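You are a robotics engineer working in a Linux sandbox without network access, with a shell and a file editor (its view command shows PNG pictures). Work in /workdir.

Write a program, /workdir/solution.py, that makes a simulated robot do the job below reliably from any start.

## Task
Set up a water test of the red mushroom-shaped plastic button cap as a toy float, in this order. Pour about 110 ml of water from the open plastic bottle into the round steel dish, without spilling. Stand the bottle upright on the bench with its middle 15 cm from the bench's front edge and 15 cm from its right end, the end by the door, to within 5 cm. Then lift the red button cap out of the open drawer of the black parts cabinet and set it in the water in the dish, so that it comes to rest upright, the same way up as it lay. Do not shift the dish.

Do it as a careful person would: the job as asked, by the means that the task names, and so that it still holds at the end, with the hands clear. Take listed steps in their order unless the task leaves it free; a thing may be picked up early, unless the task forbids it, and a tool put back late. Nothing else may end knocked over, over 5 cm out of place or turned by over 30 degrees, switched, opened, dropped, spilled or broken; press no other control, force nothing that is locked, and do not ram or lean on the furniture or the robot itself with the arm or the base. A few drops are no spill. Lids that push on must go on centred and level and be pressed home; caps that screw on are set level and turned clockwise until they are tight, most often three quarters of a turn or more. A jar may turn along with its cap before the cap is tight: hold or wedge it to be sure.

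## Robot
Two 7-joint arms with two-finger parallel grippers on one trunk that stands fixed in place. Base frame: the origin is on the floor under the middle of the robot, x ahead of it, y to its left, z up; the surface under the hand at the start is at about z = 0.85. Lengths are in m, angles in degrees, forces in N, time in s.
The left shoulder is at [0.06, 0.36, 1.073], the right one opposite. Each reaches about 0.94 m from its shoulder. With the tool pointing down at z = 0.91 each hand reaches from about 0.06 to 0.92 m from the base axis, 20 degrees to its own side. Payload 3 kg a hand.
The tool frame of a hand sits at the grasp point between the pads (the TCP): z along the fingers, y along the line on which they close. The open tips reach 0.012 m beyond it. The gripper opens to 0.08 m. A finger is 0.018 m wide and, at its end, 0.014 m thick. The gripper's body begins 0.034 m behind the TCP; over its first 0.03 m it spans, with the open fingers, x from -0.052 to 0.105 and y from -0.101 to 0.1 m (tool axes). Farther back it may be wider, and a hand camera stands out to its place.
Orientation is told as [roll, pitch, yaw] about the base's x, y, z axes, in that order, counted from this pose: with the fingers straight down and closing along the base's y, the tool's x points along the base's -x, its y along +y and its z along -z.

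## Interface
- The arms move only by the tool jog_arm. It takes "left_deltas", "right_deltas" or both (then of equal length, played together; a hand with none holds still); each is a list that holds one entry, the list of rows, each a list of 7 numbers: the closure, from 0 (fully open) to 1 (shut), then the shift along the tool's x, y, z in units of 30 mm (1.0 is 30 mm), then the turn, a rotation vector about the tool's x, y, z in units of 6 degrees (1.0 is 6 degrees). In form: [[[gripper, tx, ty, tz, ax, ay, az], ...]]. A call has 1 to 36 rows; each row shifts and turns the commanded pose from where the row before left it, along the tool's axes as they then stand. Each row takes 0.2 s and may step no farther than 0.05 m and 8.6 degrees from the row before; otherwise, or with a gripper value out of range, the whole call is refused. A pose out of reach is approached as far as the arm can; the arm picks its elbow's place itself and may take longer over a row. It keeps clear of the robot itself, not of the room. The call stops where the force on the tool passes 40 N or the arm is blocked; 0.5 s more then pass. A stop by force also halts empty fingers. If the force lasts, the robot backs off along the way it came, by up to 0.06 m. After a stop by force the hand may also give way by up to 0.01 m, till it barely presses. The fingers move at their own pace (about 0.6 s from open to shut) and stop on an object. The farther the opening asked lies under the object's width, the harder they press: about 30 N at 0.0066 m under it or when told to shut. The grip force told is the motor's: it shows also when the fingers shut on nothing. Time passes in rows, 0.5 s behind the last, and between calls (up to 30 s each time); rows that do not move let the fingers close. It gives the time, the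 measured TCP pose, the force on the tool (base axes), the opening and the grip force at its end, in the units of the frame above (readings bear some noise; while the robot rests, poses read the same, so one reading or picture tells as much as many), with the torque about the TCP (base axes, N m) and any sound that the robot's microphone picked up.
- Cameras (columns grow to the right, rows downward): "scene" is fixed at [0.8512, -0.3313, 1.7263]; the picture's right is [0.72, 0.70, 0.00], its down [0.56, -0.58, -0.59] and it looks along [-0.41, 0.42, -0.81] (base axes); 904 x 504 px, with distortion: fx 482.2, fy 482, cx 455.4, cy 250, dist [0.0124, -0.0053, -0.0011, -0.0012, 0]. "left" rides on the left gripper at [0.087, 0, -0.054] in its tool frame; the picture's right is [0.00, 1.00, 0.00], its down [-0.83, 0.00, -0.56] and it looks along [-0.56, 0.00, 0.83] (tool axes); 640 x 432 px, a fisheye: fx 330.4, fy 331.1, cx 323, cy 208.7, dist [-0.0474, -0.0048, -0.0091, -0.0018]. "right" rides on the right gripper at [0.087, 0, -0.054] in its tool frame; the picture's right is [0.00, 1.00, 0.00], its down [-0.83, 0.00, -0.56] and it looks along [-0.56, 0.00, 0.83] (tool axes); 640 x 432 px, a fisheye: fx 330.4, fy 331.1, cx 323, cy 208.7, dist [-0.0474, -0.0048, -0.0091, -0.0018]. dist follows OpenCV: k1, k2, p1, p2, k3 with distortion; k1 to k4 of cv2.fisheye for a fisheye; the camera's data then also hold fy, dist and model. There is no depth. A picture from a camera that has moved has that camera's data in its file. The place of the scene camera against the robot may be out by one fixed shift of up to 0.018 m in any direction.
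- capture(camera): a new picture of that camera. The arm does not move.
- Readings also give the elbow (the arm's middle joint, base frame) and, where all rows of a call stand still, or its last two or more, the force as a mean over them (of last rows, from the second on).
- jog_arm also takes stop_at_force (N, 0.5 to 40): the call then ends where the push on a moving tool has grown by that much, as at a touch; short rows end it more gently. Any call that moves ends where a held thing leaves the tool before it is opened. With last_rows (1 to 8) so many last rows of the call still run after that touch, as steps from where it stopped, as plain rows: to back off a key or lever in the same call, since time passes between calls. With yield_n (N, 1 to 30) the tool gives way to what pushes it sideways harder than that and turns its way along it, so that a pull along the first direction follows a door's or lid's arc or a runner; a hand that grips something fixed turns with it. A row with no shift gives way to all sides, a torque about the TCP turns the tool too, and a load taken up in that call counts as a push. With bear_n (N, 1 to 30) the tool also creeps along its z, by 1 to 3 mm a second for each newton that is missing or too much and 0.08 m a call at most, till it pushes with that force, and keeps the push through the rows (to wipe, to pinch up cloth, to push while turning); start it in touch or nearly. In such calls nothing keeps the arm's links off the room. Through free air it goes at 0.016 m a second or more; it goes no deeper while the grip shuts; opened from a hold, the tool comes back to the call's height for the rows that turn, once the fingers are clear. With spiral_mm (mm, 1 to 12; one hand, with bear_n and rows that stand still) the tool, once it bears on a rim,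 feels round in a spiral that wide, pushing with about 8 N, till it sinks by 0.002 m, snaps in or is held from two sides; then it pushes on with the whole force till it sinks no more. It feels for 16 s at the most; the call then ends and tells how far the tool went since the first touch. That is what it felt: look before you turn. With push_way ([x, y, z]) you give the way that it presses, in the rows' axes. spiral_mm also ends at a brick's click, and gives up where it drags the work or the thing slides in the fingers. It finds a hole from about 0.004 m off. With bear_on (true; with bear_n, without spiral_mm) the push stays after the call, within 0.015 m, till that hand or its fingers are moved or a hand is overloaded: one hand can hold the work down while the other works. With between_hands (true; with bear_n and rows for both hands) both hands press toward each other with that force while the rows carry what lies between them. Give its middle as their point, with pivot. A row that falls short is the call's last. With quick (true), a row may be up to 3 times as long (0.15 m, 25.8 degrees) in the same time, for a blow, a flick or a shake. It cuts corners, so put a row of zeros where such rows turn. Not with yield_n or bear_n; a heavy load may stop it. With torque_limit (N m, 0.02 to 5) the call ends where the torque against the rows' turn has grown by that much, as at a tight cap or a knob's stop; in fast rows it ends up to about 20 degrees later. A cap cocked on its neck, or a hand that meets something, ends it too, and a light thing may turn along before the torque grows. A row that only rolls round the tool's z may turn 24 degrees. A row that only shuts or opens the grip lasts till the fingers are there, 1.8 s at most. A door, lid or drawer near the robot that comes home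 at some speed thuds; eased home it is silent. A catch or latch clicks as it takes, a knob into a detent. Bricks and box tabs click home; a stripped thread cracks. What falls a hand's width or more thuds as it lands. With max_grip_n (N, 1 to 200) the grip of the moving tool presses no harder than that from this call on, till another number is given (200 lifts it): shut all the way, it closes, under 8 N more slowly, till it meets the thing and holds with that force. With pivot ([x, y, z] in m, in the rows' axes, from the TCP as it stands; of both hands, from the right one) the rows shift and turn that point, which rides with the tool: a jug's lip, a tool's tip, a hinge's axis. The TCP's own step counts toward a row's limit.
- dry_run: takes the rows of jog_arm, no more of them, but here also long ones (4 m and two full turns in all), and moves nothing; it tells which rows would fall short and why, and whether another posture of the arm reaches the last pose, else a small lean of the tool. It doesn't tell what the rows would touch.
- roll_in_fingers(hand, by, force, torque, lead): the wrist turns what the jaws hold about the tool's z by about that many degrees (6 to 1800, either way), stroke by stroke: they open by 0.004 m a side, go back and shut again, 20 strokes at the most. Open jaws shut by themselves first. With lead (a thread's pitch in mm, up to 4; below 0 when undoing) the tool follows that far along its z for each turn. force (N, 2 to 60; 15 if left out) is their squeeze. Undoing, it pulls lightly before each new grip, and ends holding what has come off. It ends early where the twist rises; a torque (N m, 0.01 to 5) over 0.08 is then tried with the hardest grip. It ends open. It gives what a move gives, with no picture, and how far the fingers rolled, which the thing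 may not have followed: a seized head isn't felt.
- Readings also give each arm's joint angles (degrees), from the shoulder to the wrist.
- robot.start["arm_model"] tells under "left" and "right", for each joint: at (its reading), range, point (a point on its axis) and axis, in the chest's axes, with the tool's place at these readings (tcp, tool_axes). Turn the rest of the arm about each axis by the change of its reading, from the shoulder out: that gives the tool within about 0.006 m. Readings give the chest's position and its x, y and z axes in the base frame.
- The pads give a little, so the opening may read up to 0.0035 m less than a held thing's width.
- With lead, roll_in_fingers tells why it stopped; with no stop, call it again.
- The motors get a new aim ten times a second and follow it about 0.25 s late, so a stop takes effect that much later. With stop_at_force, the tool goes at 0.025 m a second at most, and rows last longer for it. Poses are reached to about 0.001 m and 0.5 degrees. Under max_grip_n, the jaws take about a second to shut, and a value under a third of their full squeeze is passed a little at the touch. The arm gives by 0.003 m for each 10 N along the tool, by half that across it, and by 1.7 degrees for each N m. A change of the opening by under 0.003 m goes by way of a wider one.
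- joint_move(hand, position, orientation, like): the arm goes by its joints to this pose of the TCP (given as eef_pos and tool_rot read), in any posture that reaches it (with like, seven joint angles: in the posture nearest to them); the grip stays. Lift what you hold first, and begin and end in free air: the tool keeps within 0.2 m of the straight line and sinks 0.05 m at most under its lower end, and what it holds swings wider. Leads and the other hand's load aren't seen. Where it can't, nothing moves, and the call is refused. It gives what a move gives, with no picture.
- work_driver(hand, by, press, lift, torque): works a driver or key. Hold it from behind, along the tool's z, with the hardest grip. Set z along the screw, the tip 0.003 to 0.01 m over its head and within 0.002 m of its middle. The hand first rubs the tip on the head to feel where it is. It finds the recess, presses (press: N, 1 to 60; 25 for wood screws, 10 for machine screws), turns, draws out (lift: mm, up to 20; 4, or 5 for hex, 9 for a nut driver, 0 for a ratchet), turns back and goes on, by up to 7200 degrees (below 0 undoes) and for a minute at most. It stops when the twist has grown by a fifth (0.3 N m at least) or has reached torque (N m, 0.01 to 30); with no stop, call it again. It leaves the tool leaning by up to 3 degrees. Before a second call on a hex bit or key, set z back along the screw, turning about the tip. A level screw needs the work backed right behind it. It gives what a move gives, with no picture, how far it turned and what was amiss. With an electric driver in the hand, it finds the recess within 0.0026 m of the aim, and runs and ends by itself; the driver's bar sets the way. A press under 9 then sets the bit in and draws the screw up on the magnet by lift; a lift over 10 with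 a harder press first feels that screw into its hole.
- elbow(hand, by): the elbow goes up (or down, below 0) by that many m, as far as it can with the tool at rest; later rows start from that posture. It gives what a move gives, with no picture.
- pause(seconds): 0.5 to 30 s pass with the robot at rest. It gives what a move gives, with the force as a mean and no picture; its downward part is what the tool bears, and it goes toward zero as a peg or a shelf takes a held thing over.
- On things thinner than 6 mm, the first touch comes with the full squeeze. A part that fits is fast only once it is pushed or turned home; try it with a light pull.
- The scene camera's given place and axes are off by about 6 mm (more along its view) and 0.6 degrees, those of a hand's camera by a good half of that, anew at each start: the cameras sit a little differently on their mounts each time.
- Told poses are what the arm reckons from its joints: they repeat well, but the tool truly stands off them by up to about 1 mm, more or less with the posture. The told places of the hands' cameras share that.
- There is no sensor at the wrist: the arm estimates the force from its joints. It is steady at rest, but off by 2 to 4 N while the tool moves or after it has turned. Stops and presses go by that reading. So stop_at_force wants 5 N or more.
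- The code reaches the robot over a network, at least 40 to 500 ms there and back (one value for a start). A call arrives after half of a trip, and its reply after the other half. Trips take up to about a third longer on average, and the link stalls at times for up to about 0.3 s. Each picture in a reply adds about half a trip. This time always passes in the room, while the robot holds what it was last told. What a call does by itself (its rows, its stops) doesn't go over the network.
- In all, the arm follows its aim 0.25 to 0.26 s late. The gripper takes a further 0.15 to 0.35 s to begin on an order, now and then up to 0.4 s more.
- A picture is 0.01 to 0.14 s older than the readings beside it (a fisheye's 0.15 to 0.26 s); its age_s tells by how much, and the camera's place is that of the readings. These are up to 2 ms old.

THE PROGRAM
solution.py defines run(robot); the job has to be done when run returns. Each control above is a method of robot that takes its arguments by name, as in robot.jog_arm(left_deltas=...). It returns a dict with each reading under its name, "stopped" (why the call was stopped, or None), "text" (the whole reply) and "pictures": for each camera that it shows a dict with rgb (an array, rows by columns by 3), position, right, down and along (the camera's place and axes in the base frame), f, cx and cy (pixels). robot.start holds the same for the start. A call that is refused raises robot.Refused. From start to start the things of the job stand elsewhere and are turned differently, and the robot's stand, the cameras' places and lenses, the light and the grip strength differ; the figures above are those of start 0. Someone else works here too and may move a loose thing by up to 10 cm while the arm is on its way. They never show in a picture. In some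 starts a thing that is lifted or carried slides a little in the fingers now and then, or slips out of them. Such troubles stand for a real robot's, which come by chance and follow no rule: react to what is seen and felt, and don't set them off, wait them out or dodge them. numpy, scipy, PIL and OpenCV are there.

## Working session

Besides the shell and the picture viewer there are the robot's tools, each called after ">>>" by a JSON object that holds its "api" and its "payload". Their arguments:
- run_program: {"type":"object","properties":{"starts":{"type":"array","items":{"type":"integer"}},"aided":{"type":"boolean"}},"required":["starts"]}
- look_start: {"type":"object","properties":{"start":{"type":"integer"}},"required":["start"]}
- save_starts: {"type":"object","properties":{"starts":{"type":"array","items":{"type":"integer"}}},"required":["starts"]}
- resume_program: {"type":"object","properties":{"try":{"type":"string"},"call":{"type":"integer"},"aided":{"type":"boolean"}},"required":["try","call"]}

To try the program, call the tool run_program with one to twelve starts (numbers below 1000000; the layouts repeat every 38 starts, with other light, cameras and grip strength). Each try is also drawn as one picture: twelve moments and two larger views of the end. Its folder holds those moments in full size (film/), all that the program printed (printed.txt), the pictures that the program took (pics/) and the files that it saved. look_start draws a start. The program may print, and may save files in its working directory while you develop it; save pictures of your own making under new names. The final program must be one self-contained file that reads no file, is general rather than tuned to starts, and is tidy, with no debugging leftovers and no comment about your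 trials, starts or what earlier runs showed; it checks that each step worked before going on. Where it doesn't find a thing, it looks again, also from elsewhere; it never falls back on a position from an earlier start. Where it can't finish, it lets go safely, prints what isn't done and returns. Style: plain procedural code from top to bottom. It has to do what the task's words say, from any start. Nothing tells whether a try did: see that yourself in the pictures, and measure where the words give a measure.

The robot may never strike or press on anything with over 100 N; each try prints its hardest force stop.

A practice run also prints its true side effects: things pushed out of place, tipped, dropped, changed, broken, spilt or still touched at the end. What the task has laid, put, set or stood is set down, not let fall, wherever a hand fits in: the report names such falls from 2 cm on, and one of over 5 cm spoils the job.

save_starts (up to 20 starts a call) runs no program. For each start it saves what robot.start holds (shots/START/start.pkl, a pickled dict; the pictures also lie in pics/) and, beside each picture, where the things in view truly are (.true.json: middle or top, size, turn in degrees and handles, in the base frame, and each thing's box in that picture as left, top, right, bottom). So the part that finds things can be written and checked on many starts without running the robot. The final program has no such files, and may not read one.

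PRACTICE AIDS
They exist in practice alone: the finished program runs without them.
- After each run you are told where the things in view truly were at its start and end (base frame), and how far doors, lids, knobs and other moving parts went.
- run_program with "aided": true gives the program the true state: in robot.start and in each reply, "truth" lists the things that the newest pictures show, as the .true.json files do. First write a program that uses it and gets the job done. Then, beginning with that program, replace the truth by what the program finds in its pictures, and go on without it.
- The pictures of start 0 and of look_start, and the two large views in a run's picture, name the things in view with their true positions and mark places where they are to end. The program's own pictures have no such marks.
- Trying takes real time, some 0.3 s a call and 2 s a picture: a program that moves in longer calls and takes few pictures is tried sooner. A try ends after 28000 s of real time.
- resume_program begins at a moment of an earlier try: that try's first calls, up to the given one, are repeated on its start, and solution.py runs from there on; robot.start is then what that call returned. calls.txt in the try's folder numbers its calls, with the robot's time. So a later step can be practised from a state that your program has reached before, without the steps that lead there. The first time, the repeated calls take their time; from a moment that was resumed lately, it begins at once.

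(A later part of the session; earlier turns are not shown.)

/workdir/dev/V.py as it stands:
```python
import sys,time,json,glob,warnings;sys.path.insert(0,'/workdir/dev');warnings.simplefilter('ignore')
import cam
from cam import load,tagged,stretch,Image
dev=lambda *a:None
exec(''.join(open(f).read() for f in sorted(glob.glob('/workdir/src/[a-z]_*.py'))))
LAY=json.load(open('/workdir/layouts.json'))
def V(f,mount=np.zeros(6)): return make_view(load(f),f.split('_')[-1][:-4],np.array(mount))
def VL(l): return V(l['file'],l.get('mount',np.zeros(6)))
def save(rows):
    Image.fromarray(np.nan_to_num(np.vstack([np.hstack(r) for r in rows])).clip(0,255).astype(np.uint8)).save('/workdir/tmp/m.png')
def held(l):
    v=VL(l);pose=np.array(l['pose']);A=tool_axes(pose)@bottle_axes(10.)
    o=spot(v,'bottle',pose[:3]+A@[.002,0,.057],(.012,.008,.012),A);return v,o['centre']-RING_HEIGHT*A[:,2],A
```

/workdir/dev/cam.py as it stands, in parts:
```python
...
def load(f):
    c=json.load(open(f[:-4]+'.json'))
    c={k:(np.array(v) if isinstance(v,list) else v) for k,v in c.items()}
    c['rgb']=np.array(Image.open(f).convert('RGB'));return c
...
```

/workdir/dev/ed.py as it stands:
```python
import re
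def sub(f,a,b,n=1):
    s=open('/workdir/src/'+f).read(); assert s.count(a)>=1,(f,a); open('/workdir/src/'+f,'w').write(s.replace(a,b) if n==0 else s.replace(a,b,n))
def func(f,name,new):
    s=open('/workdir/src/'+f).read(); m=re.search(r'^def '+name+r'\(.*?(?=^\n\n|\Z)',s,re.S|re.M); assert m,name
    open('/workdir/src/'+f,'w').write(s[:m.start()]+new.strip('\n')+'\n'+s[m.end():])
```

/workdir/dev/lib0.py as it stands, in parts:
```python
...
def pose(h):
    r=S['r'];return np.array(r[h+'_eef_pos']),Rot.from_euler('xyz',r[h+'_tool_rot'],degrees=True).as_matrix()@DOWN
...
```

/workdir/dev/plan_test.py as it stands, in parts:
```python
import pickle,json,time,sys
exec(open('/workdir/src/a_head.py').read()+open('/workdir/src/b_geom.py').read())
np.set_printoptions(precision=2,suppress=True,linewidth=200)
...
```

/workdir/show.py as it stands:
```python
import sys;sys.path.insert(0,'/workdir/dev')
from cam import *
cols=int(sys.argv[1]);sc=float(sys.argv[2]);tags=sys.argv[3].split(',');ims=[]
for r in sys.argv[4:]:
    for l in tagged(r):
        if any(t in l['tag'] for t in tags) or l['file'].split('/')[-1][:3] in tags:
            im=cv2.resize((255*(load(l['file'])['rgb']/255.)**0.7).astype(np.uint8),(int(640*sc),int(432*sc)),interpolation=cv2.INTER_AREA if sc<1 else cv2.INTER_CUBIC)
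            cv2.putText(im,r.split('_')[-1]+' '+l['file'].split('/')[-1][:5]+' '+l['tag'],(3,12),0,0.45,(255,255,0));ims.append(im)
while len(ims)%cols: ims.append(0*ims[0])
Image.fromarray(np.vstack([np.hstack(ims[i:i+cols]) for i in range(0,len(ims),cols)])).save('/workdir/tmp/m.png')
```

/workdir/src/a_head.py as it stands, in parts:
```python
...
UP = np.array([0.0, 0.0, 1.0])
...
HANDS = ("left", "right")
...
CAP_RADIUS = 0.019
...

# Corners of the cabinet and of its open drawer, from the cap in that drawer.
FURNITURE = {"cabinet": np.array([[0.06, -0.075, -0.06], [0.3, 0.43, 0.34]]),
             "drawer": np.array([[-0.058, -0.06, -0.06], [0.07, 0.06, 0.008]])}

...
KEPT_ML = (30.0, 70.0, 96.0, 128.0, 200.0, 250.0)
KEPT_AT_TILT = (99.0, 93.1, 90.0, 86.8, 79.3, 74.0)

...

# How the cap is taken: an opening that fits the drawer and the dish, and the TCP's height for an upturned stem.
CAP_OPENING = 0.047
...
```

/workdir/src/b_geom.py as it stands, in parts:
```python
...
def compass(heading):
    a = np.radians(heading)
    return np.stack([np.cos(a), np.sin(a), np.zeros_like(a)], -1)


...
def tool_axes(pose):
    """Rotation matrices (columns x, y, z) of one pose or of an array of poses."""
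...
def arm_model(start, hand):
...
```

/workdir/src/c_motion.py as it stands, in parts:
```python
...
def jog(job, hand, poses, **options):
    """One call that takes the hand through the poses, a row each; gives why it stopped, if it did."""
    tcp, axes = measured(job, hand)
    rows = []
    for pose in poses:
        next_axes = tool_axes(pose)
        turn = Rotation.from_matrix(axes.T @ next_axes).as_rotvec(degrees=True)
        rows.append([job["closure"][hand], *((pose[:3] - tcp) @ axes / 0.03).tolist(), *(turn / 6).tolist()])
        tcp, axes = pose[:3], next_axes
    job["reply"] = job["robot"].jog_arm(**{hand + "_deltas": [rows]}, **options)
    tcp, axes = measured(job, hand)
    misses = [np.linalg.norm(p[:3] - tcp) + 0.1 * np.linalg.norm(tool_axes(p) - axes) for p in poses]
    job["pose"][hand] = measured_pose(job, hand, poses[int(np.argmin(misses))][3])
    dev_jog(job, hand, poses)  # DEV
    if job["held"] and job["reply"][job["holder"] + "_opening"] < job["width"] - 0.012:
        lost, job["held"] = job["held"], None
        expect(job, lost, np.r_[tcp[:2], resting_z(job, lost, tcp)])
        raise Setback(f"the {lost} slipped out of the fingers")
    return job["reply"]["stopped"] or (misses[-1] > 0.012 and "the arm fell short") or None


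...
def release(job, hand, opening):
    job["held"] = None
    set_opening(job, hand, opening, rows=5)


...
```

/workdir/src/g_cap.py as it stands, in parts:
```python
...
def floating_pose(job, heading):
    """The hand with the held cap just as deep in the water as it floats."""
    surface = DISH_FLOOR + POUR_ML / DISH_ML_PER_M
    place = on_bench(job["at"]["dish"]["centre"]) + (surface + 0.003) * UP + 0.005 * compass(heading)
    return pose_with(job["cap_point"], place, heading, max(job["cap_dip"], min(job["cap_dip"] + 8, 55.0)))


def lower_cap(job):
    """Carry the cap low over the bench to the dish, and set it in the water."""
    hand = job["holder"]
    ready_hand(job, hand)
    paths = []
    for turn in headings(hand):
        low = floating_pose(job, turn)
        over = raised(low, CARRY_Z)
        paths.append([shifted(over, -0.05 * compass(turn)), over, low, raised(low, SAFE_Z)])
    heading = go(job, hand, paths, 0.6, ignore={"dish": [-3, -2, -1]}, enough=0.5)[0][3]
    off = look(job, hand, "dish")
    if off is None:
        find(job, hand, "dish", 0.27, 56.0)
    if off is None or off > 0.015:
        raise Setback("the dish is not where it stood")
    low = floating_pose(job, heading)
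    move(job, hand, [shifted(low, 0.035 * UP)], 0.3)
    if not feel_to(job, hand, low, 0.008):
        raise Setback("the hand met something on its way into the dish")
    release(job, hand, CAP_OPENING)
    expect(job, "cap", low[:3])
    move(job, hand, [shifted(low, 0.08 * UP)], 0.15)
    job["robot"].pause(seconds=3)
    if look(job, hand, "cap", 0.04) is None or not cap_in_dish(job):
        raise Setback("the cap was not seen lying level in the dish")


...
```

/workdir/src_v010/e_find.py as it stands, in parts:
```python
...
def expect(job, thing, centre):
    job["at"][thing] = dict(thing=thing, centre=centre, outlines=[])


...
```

View /workdir/tmp/m.png

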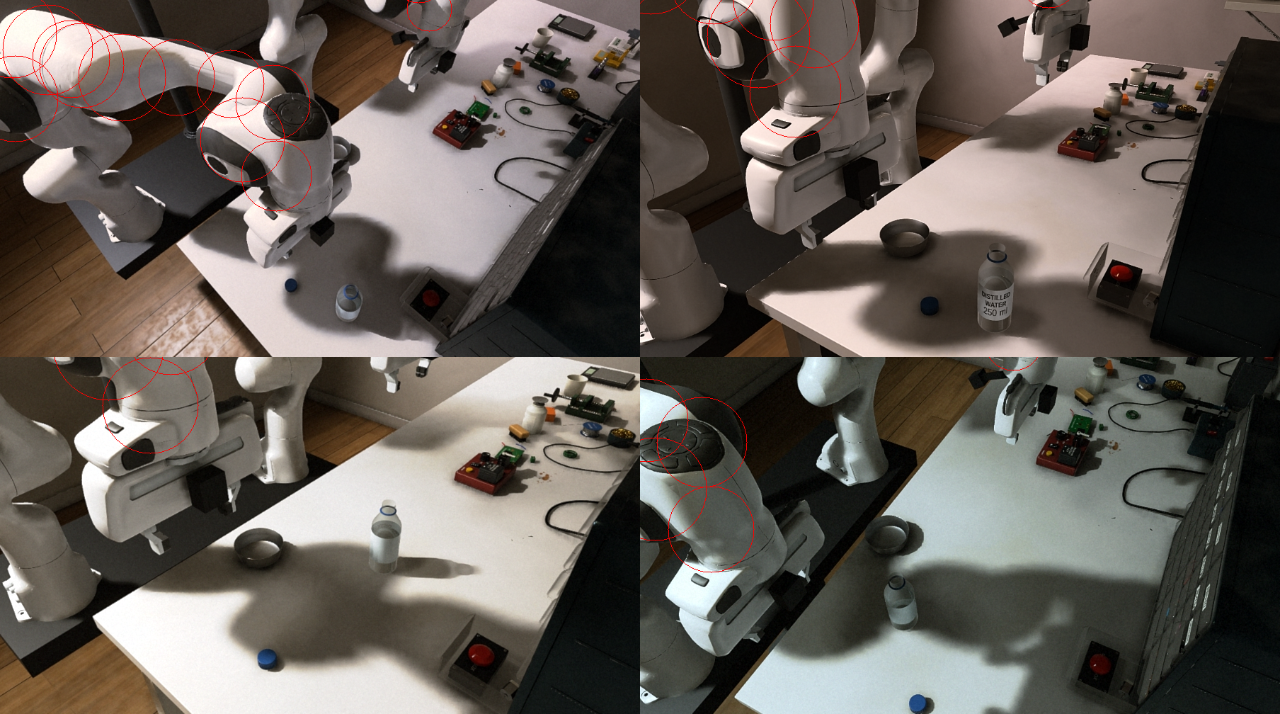

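```bash
cd /workdir && python3 - <<'E'
exec(open('/workdir/dev/V.py').read())
import pickle
np.set_printoptions(precision=3,suppress=True)
s=pickle.load(open('shots/0/start.pkl','rb'))
for h in HANDS: print(h,arm_model(s,h)['axis'][3:6].round(1).tolist())
for n,px in ((7,[(455,122),(492,138),(515,128)]),(12,[(395,108),(435,123),(457,105)]),(3,[(420,155),(452,162),(470,150)])):
    s=pickle.load(open(f'shots/{n}/start.pkl','rb'));p=s['pictures']['scene'];k=np.array(p['rgb']).shape[1]/640
    for u,v in px:
        d=np.array([(u*k-p['cx'])/p['f'],(v*np.array(p['rgb']).shape[0]/357-p['cy'])/p['f'],1])@np.array([p['right'],p['down'],p['along']]);P=p['position']+d*(0.85-p['position'][2])/d[2]
        print(n,P[:2]-LAY[str(n)]['cap'],end=' ')
    print()
D=[]
for n in range(38):
    for f in glob.glob(f'shots/{n}/pics/*.true.json'):
        T=json.load(open(f));T=T if isinstance(T,list) else T.get('things',T)
        for t in T:
            if t['name']=='lid': D.append((n,*(np.array(t['centre'][:2])-LAY[str(n)]['cap']+[.447,.191]).round(3)))
D=np.array(sorted(set(D)));print(len(D),np.sort(np.hypot(D[:,1],D[:,2])))
E
export OMP_NUM_THREADS=1 OPENBLAS_NUM_THREADS=1; python3 dev/fake.py none 1
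```

```text
left [[0.0, 1.0, -0.0], [-1.0, 0.0, 0.2], [0.0, 1.0, 0.0]]
right [[-0.3, 0.9, 0.0], [0.9, 0.3, -0.1], [-0.3, 0.9, 0.0]]
7 [-0.342  0.565] 7 [-0.231  0.557] 7 [-0.205  0.644] 
12 [-0.325  0.513] 12 [-0.207  0.507] 12 [-0.174  0.603] 
3 [-0.323  0.515] 3 [-0.229  0.52 ] 3 [-0.209  0.626] 
36 [0.17 0.17 0.17 0.17 0.17 0.17 0.17 0.17 0.17 0.17 0.17 0.17 0.17 0.17 0.17 0.17 0.17 0.17 0.17 0.17 0.17 0.17 0.17 0.17 0.17 0.17 0.17 0.17 0.17 0.17 0.17 0.17 0.17 0.17 0.17 0.17]
(30, 'none', 0) 188 (0.013, 'take_from_drawer') (19.0, 2, 'take_from_drawer') (0.22, 'take_from_drawer') [] 0
38 runs, mean time 203.21052631578948
```

```bash
cd /workdir && python3 - <<'E'
import sys;sys.path.insert(0,'/workdir/dev')
from ed import *
sub('a_head.py','# Corners of the cabinet and of its open drawer, from the cap in that drawer.','# Corners of the cabinet, of its open drawer and of the equipment beside it, from the cap in that drawer.')
sub('a_head.py','[0.07, 0.06, 0.008]])}','''[0.07, 0.06, 0.008]]),
             "equipment": np.array([[-0.36, 0.49, -0.06], [0.3, 1.5, 0.02]])}''')
E
./mk; export OMP_NUM_THREADS=1 OPENBLAS_NUM_THREADS=1; nohup python3 dev/fake.py flip,fall,bottle,dish 1 > tmp/fake1.txt 2>&1 &
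```

```text
1147 solution.py
```

>>> {"api": "run_program", "payload": {"starts": [68,72,40,42], "aided": true}}

```text
start 68: the program ran to its end; ended at 221 s after 87 calls; force stops 0; side effects: none; picture: runs/013_start68/film.png
truly, at the start (base frame, m): distilled water bottle middle [0.437, -0.218, 0.929], turned 145.0 degrees; parts dish middle [0.565, 0.156, 0.867], turned -62.0 degrees; bench front strip top [0.46, 0.6, 0.85], turned -90.0 degrees; mushroom button cap middle [0.927, -0.029, 0.907], turned -90.0 degrees; lid middle [0.65, -0.23, 0.858], turned -90.0 degrees; battery pack middle [0.691, 0.512, 0.896], turned -90.0 degrees; sweep button middle [0.637, 0.508, 0.883], slid to -0.0 (shut 0.0, open 0.003); servo tester switch middle [0.637, 0.544, 0.882], turned to -12.0 degrees (shut -12.0, open 12.0); servo horn middle [0.699, 0.578, 0.921], turned to -0.0 degrees (shut -92.0, open 92.0); wire drawer middle [1.068, 0.209, 1.2], slid to 0.0 (shut 0.0, open 0.118); servo tester middle [0.665, 0.55, 0.884], turned -90.0 degrees; fourth-lowest-row third-from-left drawer middle [1.069, 0.239, 1.067], slid to 0.0 (shut 0.0, open 0.118); fourth-lowest-row fourth-from-left drawer middle [1.069, 0.18, 1.067], slid to 0.0 (shut 0.0, open 0.118); servos drawer middle [1.069, 0.12, 1.157], slid to 0.0 (shut 0.0, open 0.118)
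truly, at the end (base frame, m): distilled water bottle middle [0.481, -0.22, 0.929], turned -145.0 degrees; parts dish middle [0.565, 0.156, 0.867], turned -62.0 degrees; bench front strip top [0.46, 0.6, 0.85], turned -90.0 degrees; mushroom button cap middle [0.572, 0.157, 0.868], turned -90.0 degrees; sweep button middle [0.637, 0.508, 0.883], slid to -0.0 (shut 0.0, open 0.003); battery pack middle [0.691, 0.512, 0.896], turned -90.0 degrees; servo tester switch middle [0.637, 0.544, 0.882], turned to -12.0 degrees (shut -12.0, open 12.0)
truly, parts that move: sweep button slides from 0 (shut) to 3 (open) mm: -0 at the start, -0 to -0 on the way, -0 at the end; servo tester switch turns from -12 (shut) to 12 (open) degrees: -12 at the start, -12 to -12 on the way, -12 at the end; servo horn turns from -92 (shut) to 92 (open) degrees: -0 at the start, -0 to -0 on the way, -0 at the end; wire drawer slides from 0 (shut) to 118 (open) mm: 0 at the start, 0 to 0 on the way, 0 at the end; fourth-lowest-row third-from-left drawer slides from 0 (shut) to 118 (open) mm: 0 at the start, 0 to 0 on the way, 0 at the end; fourth-lowest-row fourth-from-left drawer slides from 0 (shut) to 118 (open) mm: 0 at the start, 0 to 0 on the way, 0 at the end; servos drawer slides from 0 (shut) to 118 (open) mm: 0 at the start, 0 to 0 on the way, 0 at the end; bottom-row far-right drawer slides from 0 (shut) to 118 (open) mm: 115 at the start, 115 to 115.5 on the way, 115.5 at the end
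Poured 115 ml.
Done.

start 72: the program ran to its end; ended at 264 s after 104 calls; force stops 0; side effects: none; picture: runs/013_start72/film.png
truly, at the start (base frame, m): distilled water bottle middle [0.43, -0.024, 0.929], turned -145.0 degrees; parts dish middle [0.283, 0.188, 0.867], turned 123.0 degrees; bench front strip top [0.31, 0.6, 0.85], turned -90.0 degrees; mushroom button cap middle [0.777, -0.029, 0.907], turned -90.0 degrees; boards drawer middle [0.918, 0.329, 1.2], slid to 0.0 (shut 0.0, open 0.118); terminals drawer middle [0.919, 0.299, 1.157], slid to 0.0 (shut 0.0, open 0.118); relays drawer middle [0.919, 0.359, 1.157], slid to 0.0 (shut 0.0, open 0.118); fifth-lowest-row second-from-left drawer middle [0.919, 0.299, 1.112], slid to 0.0 (shut 0.0, open 0.118); gears drawer middle [0.919, 0.239, 1.157], slid to 0.0 (shut 0.0, open 0.118); fifth-lowest-row far-left drawer middle [0.919, 0.359, 1.112], slid to 0.0 (shut 0.0, open 0.118); short relay middle [0.922, 0.301, 1.113], turned -96.0 degrees; micro servo middle [0.908, 0.358, 1.061], turned -98.0 degrees; wire drawer middle [0.918, 0.21, 1.2], slid to 0.0 (shut 0.0, open 0.118); fifth-lowest-row third-from-left drawer middle [0.919, 0.239, 1.112], slid to 0.0 (shut 0.0, open 0.118); fourth-lowest-row second-from-left drawer middle [0.919, 0.299, 1.067], slid to 0.0 (shut 0.0, open 0.118); fourth-lowest-row far-left drawer middle [0.919, 0.359, 1.067], slid to 0.0 (shut 0.0, open 0.118)
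truly, at the end (base frame, m): distilled water bottle middle [0.33, -0.221, 0.929], turned 126.0 degrees; parts dish middle [0.283, 0.189, 0.867], turned 123.0 degrees; bench front strip top [0.31, 0.6, 0.85], turned -90.0 degrees; mushroom button cap middle [0.275, 0.182, 0.868], turned 124.0 degrees; alcohol dispenser dish middle [0.5, 0.9, 0.95], slid to -0.0 (shut 0.0, open 0.007); servo angle dial middle [0.491, 0.588, 0.889], turned to -0.0 degrees (shut -90.0, open 90.0); servo horn middle [0.549, 0.578, 0.921], turned to -0.0 degrees (shut -92.0, open 92.0); servo tester switch middle [0.487, 0.544, 0.882], turned to -12.0 degrees (shut -12.0, open 12.0); flux brush middle [0.488, 0.825, 0.866], turned -32.0 degrees; practice board middle [0.52, 0.69, 0.858], turned -86.0 degrees; sweep button middle [0.487, 0.508, 0.883], slid to -0.0 (shut 0.0, open 0.003); alcohol dispenser middle [0.5, 0.9, 0.894], turned -90.0 degrees; servo tester middle [0.515, 0.55, 0.884], turned -90.0 degrees; battery pack middle [0.541, 0.512, 0.896], turned -90.0 degrees; three-way terminal block middle [0.578, 0.715, 0.857], turned -62.0 degrees
truly, parts that move: boards drawer slides from 0 (shut) to 118 (open) mm: 0 at the start, 0 to 0 on the way, 0 at the end; terminals drawer slides from 0 (shut) to 118 (open) mm: 0 at the start, 0 to 0 on the way, 0 at the end; relays drawer slides from 0 (shut) to 118 (open) mm: 0 at the start, 0 to 0 on the way, 0 at the end; fifth-lowest-row second-from-left drawer slides from 0 (shut) to 118 (open) mm: 0 at the start, 0 to 0 on the way, 0 at the end; gears drawer slides from 0 (shut) to 118 (open) mm: 0 at the start, 0 to 0 on the way, 0 at the end; fifth-lowest-row far-left drawer slides from 0 (shut) to 118 (open) mm: 0 at the start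, 0 to 0 on the way, 0 at the end; wire drawer slides from 0 (shut) to 118 (open) mm: 0 at the start, 0 to 0 on the way, 0 at the end; fifth-lowest-row third-from-left drawer slides from 0 (shut) to 118 (open) mm: 0 at the start, 0 to 0 on the way, 0 at the end
Poured 118 ml.
Done.

start 40: the program ran to its end; ended at 259 s after 98 calls; force stops 0; side effects: none; picture: runs/013_start40/film.png
truly, at the start (base frame, m): distilled water bottle middle [0.452, -0.109, 0.929], turned 75.0 degrees; parts dish middle [0.329, 0.126, 0.867], turned 140.0 degrees; bench front strip top [0.36, 0.75, 0.85], turned -90.0 degrees; mushroom button cap middle [0.827, 0.121, 0.907], turned -90.0 degrees; lid middle [0.55, -0.08, 0.858], turned -90.0 degrees; caps drawer middle [0.969, 0.33, 1.157], slid to 0.0 (shut 0.0, open 0.118); fifth-lowest-row fourth-from-left drawer middle [0.969, 0.33, 1.112], slid to 0.0 (shut 0.0, open 0.118); gears drawer middle [0.969, 0.389, 1.157], slid to 0.0 (shut 0.0, open 0.118); fifth-lowest-row third-from-left drawer middle [0.969, 0.389, 1.112], slid to 0.0 (shut 0.0, open 0.118); wire drawer middle [0.968, 0.359, 1.2], slid to 0.0 (shut 0.0, open 0.118); fourth-lowest-row fourth-from-left drawer middle [0.969, 0.33, 1.067], slid to 0.0 (shut 0.0, open 0.118); servos drawer middle [0.969, 0.27, 1.157], slid to 0.0 (shut 0.0, open 0.118); fifth-lowest-row fifth-from-left drawer middle [0.969, 0.27, 1.112], slid to 0.0 (shut 0.0, open 0.118); fourth-lowest-row third-from-left drawer middle [0.969, 0.389, 1.067], slid to 0.0 (shut 0.0, open 0.118); battery pack middle [0.591, 0.662, 0.896], turned -90.0 degrees; fourth-lowest-row fifth-from-left drawer middle [0.969, 0.27, 1.067], slid to 0.0 (shut 0.0, open 0.118)
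truly, at the end (base frame, m): distilled water bottle middle [0.376, -0.079, 0.929], turned 15.0 degrees; parts dish middle [0.33, 0.126, 0.867], turned 140.0 degrees; bench front strip top [0.36, 0.75, 0.85], turned -90.0 degrees; mushroom button cap middle [0.326, 0.128, 0.867], turned 61.0 degrees; lid middle [0.55, -0.08, 0.858], turned -90.0 degrees
truly, parts that move: caps drawer slides from 0 (shut) to 118 (open) mm: 0 at the start, 0 to 0 on the way, 0 at the end; fifth-lowest-row fourth-from-left drawer slides from 0 (shut) to 118 (open) mm: 0 at the start, 0 to 0 on the way, 0 at the end; gears drawer slides from 0 (shut) to 118 (open) mm: 0 at the start, 0 to 0 on the way, 0 at the end; fifth-lowest-row third-from-left drawer slides from 0 (shut) to 118 (open) mm: 0 at the start, 0 to 0 on the way, 0 at the end; wire drawer slides from 0 (shut) to 118 (open) mm: 0 at the start, 0 to 0 on the way, 0 at the end; fourth-lowest-row fourth-from-left drawer slides from 0 (shut) to 118 (open) mm: 0 at the start, 0 to 0 on the way, 0 at the end; servos drawer slides from 0 (shut) to 118 (open) mm: 0 at the start, 0 to 0 on the way, 0 at the end; fifth-lowest-row fifth-from-left drawer slides from 0 (shut) to 118 (open) mm: 0 at the start, 0 to 0 on the way, 0 at the end
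Poured 112 ml.
Done.

start 42: the program ran to its end; ended at 346 s after 126 calls; force stops 0; side effects: none; picture: runs/013_start42/film.png
truly, at the start (base frame, m): distilled water bottle middle [0.709, -0.112, 0.929], turned -102.0 degrees; parts dish middle [0.445, 0.373, 0.867], turned 158.0 degrees; bench front strip top [0.41, 0.65, 0.85], turned -90.0 degrees; mushroom button cap middle [0.877, 0.021, 0.907], turned -90.0 degrees; lid middle [0.6, -0.18, 0.858], turned -90.0 degrees; sweep button middle [0.587, 0.558, 0.883], slid to -0.0 (shut 0.0, open 0.003); battery pack middle [0.641, 0.562, 0.896], turned -90.0 degrees; servo tester switch middle [0.587, 0.594, 0.882], turned to -12.0 degrees (shut -12.0, open 12.0); servo horn middle [0.649, 0.628, 0.921], turned to -0.0 degrees (shut -92.0, open 92.0); servo tester middle [0.615, 0.6, 0.884], turned -90.0 degrees; servo angle dial middle [0.591, 0.638, 0.889], turned to -0.0 degrees (shut -90.0, open 90.0)
truly, at the end (base frame, m): distilled water bottle middle [0.424, -0.179, 0.929], turned -126.0 degrees; parts dish middle [0.446, 0.372, 0.867], turned 159.0 degrees; bench front strip top [0.41, 0.65, 0.85], turned -90.0 degrees; mushroom button cap middle [0.444, 0.378, 0.868], turned -10.0 degrees; sweep button middle [0.587, 0.558, 0.883], slid to -0.0 (shut 0.0, open 0.003); battery pack middle [0.641, 0.562, 0.896], turned -90.0 degrees; servo tester switch middle [0.587, 0.594, 0.882], turned to -12.0 degrees (shut -12.0, open 12.0); servo angle dial middle [0.591, 0.638, 0.889], turned to -0.0 degrees (shut -90.0, open 90.0); servo tester middle [0.615, 0.6, 0.884], turned -90.0 degrees; servo horn middle [0.649, 0.628, 0.921], turned to -0.0 degrees (shut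 -92.0, open 92.0); jumper wire middle [0.557, 0.678, 0.852], turned 50.0 degrees
truly, parts that move: sweep button slides from 0 (shut) to 3 (open) mm: -0 at the start, -0 to -0 on the way, -0 at the end; servo tester switch turns from -12 (shut) to 12 (open) degrees: -12 at the start, -12 to -12 on the way, -12 at the end; servo horn turns from -92 (shut) to 92 (open) degrees: -0 at the start, -0 to -0 on the way, -0 at the end; servo angle dial turns from -90 (shut) to 90 (open) degrees: -0 at the start, -0 to -0 on the way, -0 at the end; wire drawer slides from 0 (shut) to 118 (open) mm: 0 at the start, 0 to 0 on the way, 0 at the end; batteries drawer slides from 0 (shut) to 118 (open) mm: 0 at the start, 0 to 0 on the way, 0 at the end; bottom-row far-right drawer slides from 0 (shut) to 118 (open) mm: 115 at the start, 114.8 to 115 on the way, 114.9 at the end; proto drawer slides from 0 (shut) to 118 (open) mm: 0 at the start, 0 to 0 on the way, 0 at the end
Poured 114 ml.
Done.
```

```bash
cd /workdir && cat > wl <<'E'
#!/bin/bash
for r in "$@"; do echo -n "$(basename $r): "; ./lg $r | grep -E '^(WATER|TILT|SETBACK| ring)' | sed -E 's/WATER/W/; s/TILT ([0-9.]{4})[0-9]* ([0-9.]{4}).*/T\1(\2)/; s/ ring \[(.*)\] (\S+) \S+/r[\1|\2]/' | tr '\n' ' '; echo; done
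E
chmod +x wl; ./wl runs/013_*; for s in 72 40 42; do ./lg runs/013_start$s | tail -12 | grep -v spot | sed -E 's/ q \[[^]]*\]//' | cut -c1-150; done; cat tmp/fake1.txt; python3 show.py 4 0.6 lower_cap runs/013_*
```

```text
013_start40: r[2.2 0.4 60.1|-0.1] W 201.0 0.82 0.25 r[2.6 0.4 59.9|-0.1] T87.2(87.1) r[2. 0.1 61. |0.0] W 123.5 0.86 0.4 r[2.7 -0.1 59.7|-0.0] T90.5(90.5) r[1.9 0.4 60.9|0.0] W 89.0 0.78 0.45 r[2.4 -0.1 60.3|0.7] 
013_start42: r[-0.1 2. 61.4|0.2] W 201.0 0.67 0.27 r[3.3 -0.3 59.8|3.3] T87.2(87.3) r[3.3 -0.4 59.6|-0.6] W 114.5 0.61 0.26 r[3.3 -0.1 59.8|0.1] T90.5(90.8) r[2.3 -0.3 57.5|2.9] r[2.1 -0.3 57.6|-0.0] W 113.0 0.45 0.2 r[2.3 -0. 58.1|1.1] T90.5(90.0) r[2.4 -0.2 54.6|-3.4] r[3.2 -0.2 54.3|-0.1] W 98.0 0.62 0.32 r[2.8 -0.4 54.6|0.8] T90.5(90.6) r[2.9 -0.4 54.3|0.1] W 87.5 0.54 0.24 r[2.6 1.8 47.3|-8.3] 
013_start68: r[0.4 -0.5 59.8|0.5] W 199.5 0.66 0.23 r[-0.1 -1.1 57.4|1.1] T87.3(87.2) r[-1.4 -1.3 58.5|0.7] W 135.5 0.64 0.31 r[-1. -1.3 58.1|1.0] T91.8(91.7) r[-1.2 -1.3 58.6|0.7] W 84.5 0.68 0.38 r[-1.3 -1.1 58.9|0.4] 
013_start72: r[2.1 -1.5 60.1|0.6] W 201.0 0.73 0.24 r[3.4 -1.4 61.1|0.4] T87.2(87.3) r[3.5 -0.9 60.2|0.8] W 120.5 0.87 0.39 r[3.4 -1. 60.9|0.5] T90.3(90.2) r[4.7 -1.1 59.7|3.9] r[4.5 -1. 60.8|-0.0] W 122.0 0.74 0.37 r[3.9 -0.9 60.6|-0.0] T90.3(90.3) r[4.4 -0.7 54.6|-2.9] r[3.9 -0.7 54.5|-0.1] W 83.0 0.75 0.45 r[4.2 -1.2 42.5|-2.9] 
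 jog r 247.0 23 [0.317 0.218 0.92 -140.1 55. ] err [0.4 0.8 -0.1 -0.1 0. ] F [-2.6,0.0,3.3] o 0.0365 22.0 
PIC27 r look<lower_cap {b: [-1,0,0],d: [-1,1,0],c: [461,-244,-9,4]}
 look dish [0.2821 0.1889 0.8847] off 0.0001 mount [-1.9 -0.8 2.3 -0. -0.2 -0.1]
 jog r 249.7 7 [0.278 0.185 0.911 -140.1 55. ] err [0.3 -0.2 0.1 -0.1 0. ] F [-2.2,0.4,4.5] o 0.0365 22.4 
 jog r 251.7 5 [0.279 0.185 0.876 -140.1 55. ] err [0.8 -0.4 -0. -0.1 0. ] F [0.1,0.1,-0.8] o 0.0365 22.2 
 jog r 253.7 5 [0.278 0.185 0.876 -140.1 55. ] err [-0.3 0.1 0.1 0. 0. ] F [-0.4,1.3,-0.6] o 0.0467 0.1 
 jog r 258.1 19 [0.278 0.185 0.956 -140.1 55. ] err [-0.2 -0.3 0.2 -0.1 0. ] F [-0.5,-0.4,-0.2] o 0.0467 0.1 
PIC28 r look<lower_cap {b: [-1,0,0],d: [-1,0,0],c: [3,3,5]}
 look cap [0.2755 0.1843 0.8613] off 0.0058 mount [-1.9 -0.8 2.3 -0. -0.2 -0.1]
 jog r 263.7 6 [0.278 0.184 1.1 -140.1 55.1 ] err [0.2 -0.6 0. 0. 0.1] F [-0.1,1.1,0.3] o 0.0467 0.1 
 jog l 242.0 25 [0.37 0.104 0.92 150. 54.8 ] err [0.5 0.1 0.3 0. -0.2] F [1.5,-4.5,2.1] o 0.0369 25.4 
PIC26 l look<lower_cap {b: [1,-1,0],d: [2,0,0],c: [457,17,-6,5]}
 look dish [0.3305 0.1263 0.8846] off 0.0007 mount [3.2 0.7 8.2 0.3 -0.1 0.1]
 jog l 244.8 7 [0.326 0.129 0.911 149.9 54.8 ] err [0.2 -0.2 0.2 -0.1 -0.2] F [-0.1,-3.6,3.6] o 0.0369 24.7 
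 jog l 246.9 5 [0.326 0.129 0.876 150.257 55.3 ] err [0.1 -0.3 -0. 0.3 0.3] F [-1.3,1.0,2.0] o 0.0369 25.6 
 jog l 248.6 5 [0.326 0.129 0.876 150.257 55.3 ] err [0. 0. 0. 0. 0.] F [-1.7,1.7,0.3] o 0.0467 0.1 
 jog l 253.0 19 [0.325 0.129 0.956 150.257 55.3 ] err [-0.5 0.4 -0.3 0.3 0.3] F [-1.6,2.4,-1.6] o 0.0467 0.0 
PIC27 l look<lower_cap {b: [1,-1,0],d: [1,0,0],c: [0,1,6]}
 look cap [0.3279 0.1261 0.8618] off 0.0012 mount [3.2 0.7 8.2 0.3 -0.1 0.1]
 jog l 258.9 6 [0.325 0.128 1.1 149.929 55.3 ] err [0. -1.6 0.4 -0.3 -0. ] F [-0.5,0.5,-1.3] o 0.0467 0.0 
 jog l 329.6 26 [0.438 0.33 0.918 79.943 55.2 ] err [0. 0.8 -1.6 -0.1 0.2] F [-2.2,-1.8,1.1] o 0.0365 24.0 
PIC32 l look<lower_cap {b: [2,0,0],d: [1,0,-1],c: [440,-308,-7,5]}
 look dish [0.4462 0.3728 0.8842] off 0.0002 mount [3.8 0.1 0.9 -0.5 -0. 0.1]
 jog l 332.4 7 [0.448 0.378 0.912 79.885 54.8 ] err [0.7 -0.1 0.3 -0.1 -0.2] F [-2.9,0.3,-0.8] o 0.0365 23.4 
 jog l 334.5 5 [0.447 0.378 0.876 79.857 55.2 ] err [-0.2 -0.2 -0. -0.1 0.2] F [0.7,-1.4,0.8] o 0.0365 23.5 
 jog l 336.1 5 [0.447 0.378 0.876 79.8 55.2 ] err [0. 0.2 0. -0.1 0. ] F [0.1,-1.8,0.7] o 0.0466 0.0 
 jog l 340.5 19 [0.447 0.378 0.956 80.142 54.9 ] err [-0.2 0.1 -0.2 0.1 -0.1] F [0.9,-0.8,2.1] o 0.0466 0.1 
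PIC33 l look<lower_cap {b: [2,0,0],d: [0,1,-1],c: [3,0,5]}
 look cap [0.4438 0.3752 0.8617] off 0.0023 mount [3.8 0.1 0.9 -0.5 -0. 0.1]
 jog l 346.4 6 [0.447 0.378 1.101 80.043 55. ] err [-0.4 -0.8 0.7 -0.1 0.1] F [-1.1,-1.9,1.3] o 0.0466 0.0 
multiprocessing.pool.RemoteTraceback: 
"""
Traceback (most recent call last):
  File "/workdir/dev/fake.py", line 84, in one
    with contextlib.redirect_stdout(sys.stdout if verb else b): run(F)
                                                                ~~~^^^
  File "<string>", line 1113, in run
  File "/workdir/dev/fake.py", line 67, in attempt
    return _att(job,step)
  File "<string>", line 1095, in attempt
  File "<string>", line 1075, in back_off
  File "<string>", line 377, in set_opening
  File "<string>", line 321, in jog
  File "/workdir/dev/fake.py", line 20, in jog_arm
    assert len(rows)<=36 and np.linalg.norm(rows[:,1:4],axis=1).max()*.03<=.05 and np.linalg.norm(rows[:,4:],axis=1).max()*6<=8.6,'refused'
           ^^^^^^^^^^^^^^^^^^^^^^^^^^^^^^^^^^^^^^^^^^^^^^^^^^^^^^^^^^^^^^^^^^^^^^^^^^^^^^^^^^^^^^^^^^^^^^^^^^^^^^^^^^^^^^^^^^^^^^
AssertionError: refused
"""

The above exception was the direct cause of the following exception:

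Traceback (most recent call last):
  File "/workdir/dev/fake.py", line 91, in <module>
    R=mp.Pool().map(one,[(n,m,s) for m in sys.argv[1].split(',') for s in range(int(sys.argv[2])) for n in range(38)],1)
AssertionError: refused
```

View /workdir/tmp/m.png

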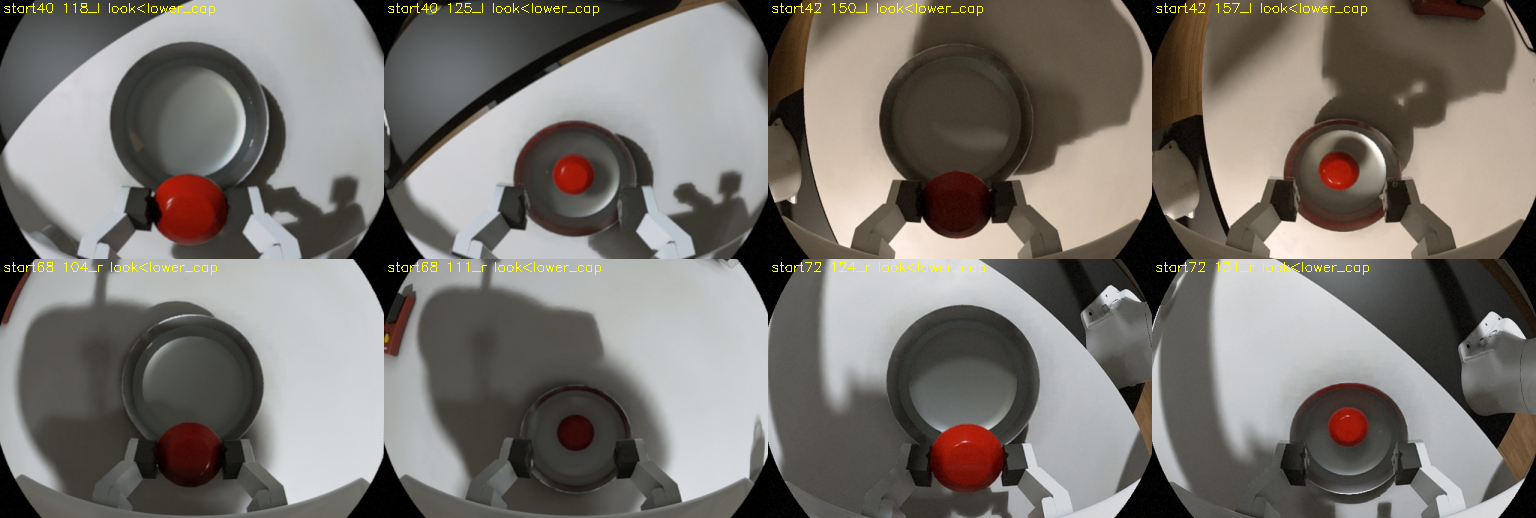

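```bash
cd /workdir && ./lg runs/009_start14 | grep -B4 -A3 'SETBACK the bottle slipped' | cut -c1-200; export OMP_NUM_THREADS=1; python3 dev/fake.py v 0 flip 0 2 2>&1 | sed -n '/Poured/,$p' | cut -c1-140 | sed -n '20,50p'
```

```text
 look bottle [0.4007 -0.2309 0.9907] off 0.0009 mount [-0.7 3.6 -1.4 -0.1 0.1 0.2]
 jog r 52.2 8 [0.4 -0.228 0.93 -69.783 10.098] err [-0.2 -0.2 -0.7 0.2 0.1] q [17 16 33 142 -62 99 -18] F [-0.5,0.6,-1.8] o 0.0799 0.0 
 jog r 54.5 8 [0.399 -0.228 0.93 -69.691 10.099] err [-0.2 0.1 0.1 0.1 0. ] q [17 16 33 142 -62 99 -18] F [-0.3,0.0,-2.1] o 0.0562 19.6 
 jog r 57.7 9 [0.4 -0.229 1.002 -70.28 9.997] err [0.3 -0.6 1.8 -0.3 -0. ] q [17 3 35 143 -58 100 -28] F [-1.8,-0.5,1.4] o 0.0278 19.8 
SETBACK the bottle slipped out of the fingers
 jog r 59.9 5 [0.4 -0.229 1.001 -70.226 9.996] err [-0.1 0.1 -1.6 0.1 -0. ] q [17 3 35 144 -59 100 -28] F [-0.1,-0.6,-1.4] o 0.0799 0.1 
 jog r 63.6 15 [0.382 -0.178 1.1 -70.324 9.996] err [-0.1 -0.1 -0.1 -0. -0. ] q [21 -6 38 136 -53 108 -40] F [0.1,0.0,-2.5] o 0.0799 0.1 
 jog r 65.0 3 [0.382 -0.178 1.1 -70.183 10.198] err [0.1 0. 0.3 0.1 0.2] q [21 -6 38 136 -53 108 -40] F [0.7,-0.6,-2.6] o 0.0799 0.0 
  plan left 1.0 0 [ 0.481  0.147  1.037 20.    45.   ]
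   jog l [ 0.481  0.147  1.037 20.    45.   ] [ -1. -21.  33. 151. -56.  28. -81.]
  plan left 1.0 0 [ 0.552  0.173  0.862 20.    90.   ]
   jog l [ 0.552  0.173  0.95  20.    90.   ] [   6.    6.   15.  131.   -2.   44. -138.]
   jog l [ 0.552  0.173  0.875 20.    90.   ] [   7.   15.   14.  132.   -6.   33. -135.]
   jog l [ 0.552  0.173  0.875 20.    90.   ] [   7.   15.   14.  132.   -6.   33. -135.]
   jog l [ 0.552  0.173  0.875 20.    90.   ] [   7.   15.   14.  132.   -6.   33. -135.]
   jog l [ 0.552  0.173  0.92  20.    90.   ] [   6.    9.   15.  132.   -4.   39. -137.]
  plan left 1.0 0 [  0.45   0.06   1.1  270.     0.  ]
   jog l [  0.518   0.135   0.98  103.333  60.   ] [ 21.  12.  13. 115. -23.  77. -32.]
   jog l [  0.484   0.098   1.04  186.667  30.   ] [ 17.  27.   4.  91.  25. 116.  28.]
   jog l [  0.45   0.06   1.1  270.    -0.  ] [ 14. -10.   2. 148. 102.  80.  41.]
   jog l [  0.45   0.06   1.1  270.    -0.  ] [ 13. -10.   3. 148. 102.  80. -49.]
   jog r [   0.3   -0.7    1.2 -210.    90. ] [ -9. -33. -35. 125. -19.  83.  -7.]
  plan right 0.32 0 [   0.45     0.039    1.1   -270.       0.   ]
   jog r [   0.45   -0.01    1.1  -270.     -0.  ] [ 18.  -7.   5. 145. 108.  75.  40.]
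   jog r [   0.45     0.039    1.1   -270.      -0.   ] [ 21.  -3.   9. 140. 113.  71.  39.]
   jog r [   0.45     0.039    1.1   -270.      -0.   ] [ 21.  -3.   9. 140. 113.  71.  39.]
   jog l [  0.45   0.06   1.1  270.    -0.  ] [ 13. -10.   3. 148. 102.  80. -49.]
   jog l [  0.45   0.14   1.1  270.    -0.  ] [  7. -12.  -4. 150.  91.  88. -49.]
   jog l [  0.45   0.14   1.1  270.    -0.  ] [  7. -12.  -4. 150.  91.  88.  41.]
   jog l [  0.58   0.2    1.18 220.    90.  ] [ 10.  -3.   7. 106.   0.  77.  57.]
   jog l [  0.58   0.2    1.18 180.    90.  ] [ 17.  -3.   0. 106.   0.  77.  17.]
   jog l [  0.3   0.7   1.2 210.   90. ] [ -9. -33. -35. 125. -19.  83.  -8.]
  plan right 0.81 0 [   0.373    0.23     1.1   -210.      90.   ]
   jog r [   0.416    0.205    0.92  -210.      90.   ] [54. 30.  5. 99. -3. 51. 90.]
   jog r [   0.373    0.23     0.911 -210.      90.   ] [57. 31.  5. 99. -4. 50. 94.]
   jog r [   0.373    0.23     0.876 -210.      90.   ] [ 58.  34.   5. 100.  -4.  46.  94.]
   jog r [   0.373    0.23     0.876 -210.      90.   ] [ 58.  34.   5. 100.  -4.  46.  94.]
   jog r [   0.373    0.23     0.956 -210.      90.   ] [57. 27.  6. 98. -3. 55. 94.]
   jog r [   0.373    0.23     1.1   -210.      90.   ] [57. 21.  6. 86. -2. 73. 93.]
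```

```bash
cd /workdir && python3 - <<'E'
import sys;sys.path.insert(0,'/workdir/dev')
from ed import *
sub('c_motion.py','''        next_axes = tool_axes(pose)
        turn = Rotation.from_matrix(axes.T @ next_axes).as_rotvec(degrees=True)
''','''        turn = Rotation.from_matrix(axes.T @ tool_axes(pose)).as_rotvec(degrees=True)
        turn *= 8.5 / max(np.linalg.norm(turn), 8.5)
''')
sub('c_motion.py','tcp, axes = pose[:3], next_axes','tcp, axes = pose[:3], axes @ Rotation.from_rotvec(turn, degrees=True).as_matrix()')
sub('a_head.py','KEPT_AT_TILT = (99.0, 93.1, 90.0, 86.8, 79.3, 74.0)','KEPT_AT_TILT = (98.7, 92.8, 89.7, 86.5, 79.0, 73.7)')
sub('g_cap.py','(surface + 0.003) * UP + 0.005 * compass(heading)','(surface + 0.004) * UP + 0.008 * compass(heading)')
sub('g_cap.py','''    release(job, hand, CAP_OPENING)
    expect(job, "cap", low[:3])''','''    release(job, hand, 2 * CAP_RADIUS + 0.005)
    expect(job, "cap", low[:3])''')
sub('a_head.py','fits the drawer and the dish,','fits the drawer,')
E
sed -i "s/        assert len(rows)<=36 and \(.*\),'refused'/        if not(len(rows)<=36 and \1): raise s.Refused('refused')/" dev/fake.py
export OMP_NUM_THREADS=1 OPENBLAS_NUM_THREADS=1; timeout 570 python3 dev/fake.py flip 1 | cut -c1-250
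```

```text
(0, 'flip', 0) 270 (0.008, 'turn_cap_over') (16.0, 4, 'put_bottle') (0.32, 'turn_cap_over') [] 0
(1, 'flip', 0) 281 (0.008, 'turn_cap_over') (17.0, 4, 'put_bottle') (0.32, 'turn_cap_over') ['Not done: floating the cap.', 'Setback: the right arm has no safe way to go.'] 6
(2, 'flip', 0) 275 (0.008, 'turn_cap_over') (16.0, 4, 'find') (0.32, 'turn_cap_over') [] 0
(3, 'flip', 0) 267 (0.008, 'turn_cap_over') (14.0, 7, 'lower_cap') (0.32, 'turn_cap_over') [] 0
(4, 'flip', 0) 295 (0.008, 'turn_cap_over') (16.0, 7, 'go_home') (0.32, 'turn_cap_over') ['Not done: floating the cap.', 'Setback: the right arm has no safe way to go.'] 6
(5, 'flip', 0) 269 (0.008, 'turn_cap_over') (21.0, 4, 'find') (0.32, 'turn_cap_over') [] 0
(6, 'flip', 0) 264 (-0.008, 'grip') (17.0, 4, 'find') (0.32, 'turn_cap_over') [] 0
(7, 'flip', 0) 270 (-0.004, 'take_from_bench') (16.0, 4, 'put_bottle') (0.32, 'turn_cap_over') [] 0
(8, 'flip', 0) 270 (0.008, 'turn_cap_over') (19.0, 4, 'find') (0.32, 'turn_cap_over') [] 0
(9, 'flip', 0) 269 (-0.009, 'take_from_bench') (15.0, 4, 'put_bottle') (0.32, 'turn_cap_over') [] 0
(10, 'flip', 0) 269 (0.008, 'turn_cap_over') (19.0, 4, 'find') (0.32, 'turn_cap_over') [] 0
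(11, 'flip', 0) 283 (-0.009, 'take_from_bench') (16.0, 7, 'take_from_bench') (0.32, 'turn_cap_over') [] 0
(12, 'flip', 0) 278 (0.008, 'turn_cap_over') (20.0, 4, 'go_home') (0.32, 'turn_cap_over') [] 0
(13, 'flip', 0) 279 (0.008, 'turn_cap_over') (20.0, 4, 'take_from_bench') (0.32, 'turn_cap_over') [] 0
(14, 'flip', 0) 277 (-0.009, 'take_from_bench') (17.0, 4, 'find') (0.32, 'turn_cap_over') [] 0
(15, 'flip', 0) 263 (-0.009, 'take_from_bench') (17.0, 4, 'lower_cap') (0.32, 'turn_cap_over') [] 0
(16, 'flip', 0) 285 (0.008, 'turn_cap_over') (17.0, 4, 'put_bottle') (0.32, 'turn_cap_over') ['Not done: floating the cap.', 'Setback: the right arm has no safe way to go.'] 6
(17, 'flip', 0) 275 (-0.009, 'take_from_bench') (21.0, 7, 'lower_cap') (0.32, 'turn_cap_over') [] 0
(18, 'flip', 0) 280 (0.008, 'turn_cap_over') (18.0, 7, 'lower_cap') (0.32, 'turn_cap_over') [] 0
(19, 'flip', 0) 277 (0.008, 'turn_cap_over') (21.0, 7, 'find') (0.32, 'turn_cap_over') [] 0
(20, 'flip', 0) 279 (0.008, 'turn_cap_over') (16.0, 4, 'put_bottle') (0.32, 'turn_cap_over') [] 0
(21, 'flip', 0) 285 (0.008, 'turn_cap_over') (17.0, 4, 'put_bottle') (0.32, 'turn_cap_over') ['Not done: floating the cap.', 'Setback: the right arm has no safe way to go.'] 6
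(22, 'flip', 0) 270 (0.008, 'turn_cap_over') (18.0, 7, 'lower_cap') (0.32, 'turn_cap_over') [] 0
(23, 'flip', 0) 266 (0.008, 'turn_cap_over') (16.0, 4, 'put_bottle') (0.32, 'turn_cap_over') [] 0
(24, 'flip', 0) 288 (0.008, 'turn_cap_over') (18.0, 4, 'find') (0.32, 'turn_cap_over') [] 0
(25, 'flip', 0) 283 (0.008, 'turn_cap_over') (17.0, 4, 'put_bottle') (0.32, 'turn_cap_over') [] 0
(26, 'flip', 0) 274 (0.002, 'screw') (21.0, 4, 'find') (0.32, 'turn_cap_over') [] 0
(27, 'flip', 0) 287 (-0.009, 'take_from_bench') (18.0, 4, 'find') (0.32, 'turn_cap_over') [] 0
(28, 'flip', 0) 277 (0.008, 'turn_cap_over') (17.0, 4, 'find') (0.32, 'turn_cap_over') [] 0
(29, 'flip', 0) 268 (0.008, 'turn_cap_over') (20.0, 4, 'find') (0.32, 'turn_cap_over') [] 0
(30, 'flip', 0) 281 (0.008, 'turn_cap_over') (21.0, 4, 'put_bottle') (0.32, 'turn_cap_over') [] 0
(31, 'flip', 0) 279 (0.008, 'turn_cap_over') (17.0, 4, 'bring_to_dish') (0.32, 'turn_cap_over') [] 0
(32, 'flip', 0) 277 (0.008, 'turn_cap_over') (18.0, 4, 'find') (0.32, 'turn_cap_over') [] 0
(33, 'flip', 0) 262 (0.008, 'turn_cap_over') (21.0, 4, 'find') (0.32, 'turn_cap_over') [] 0
(34, 'flip', 0) 272 (0.008, 'turn_cap_over') (18.0, 4, 'find') (0.32, 'turn_cap_over') [] 0
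(35, 'flip', 0) 280 (-0.009, 'take_from_bench') (24.0, 4, 'go_home') (0.32, 'turn_cap_over') [] 0
(36, 'flip', 0) 264 (-0.009, 'take_from_bench') (15.0, 4, 'lower_cap') (0.32, 'turn_cap_over') [] 0
(37, 'flip', 0) 270 (0.008, 'turn_cap_over') (22.0, 4, 'put_bottle') (0.32, 'turn_cap_over') [] 0
38 runs, mean time 275.2105263157895
```

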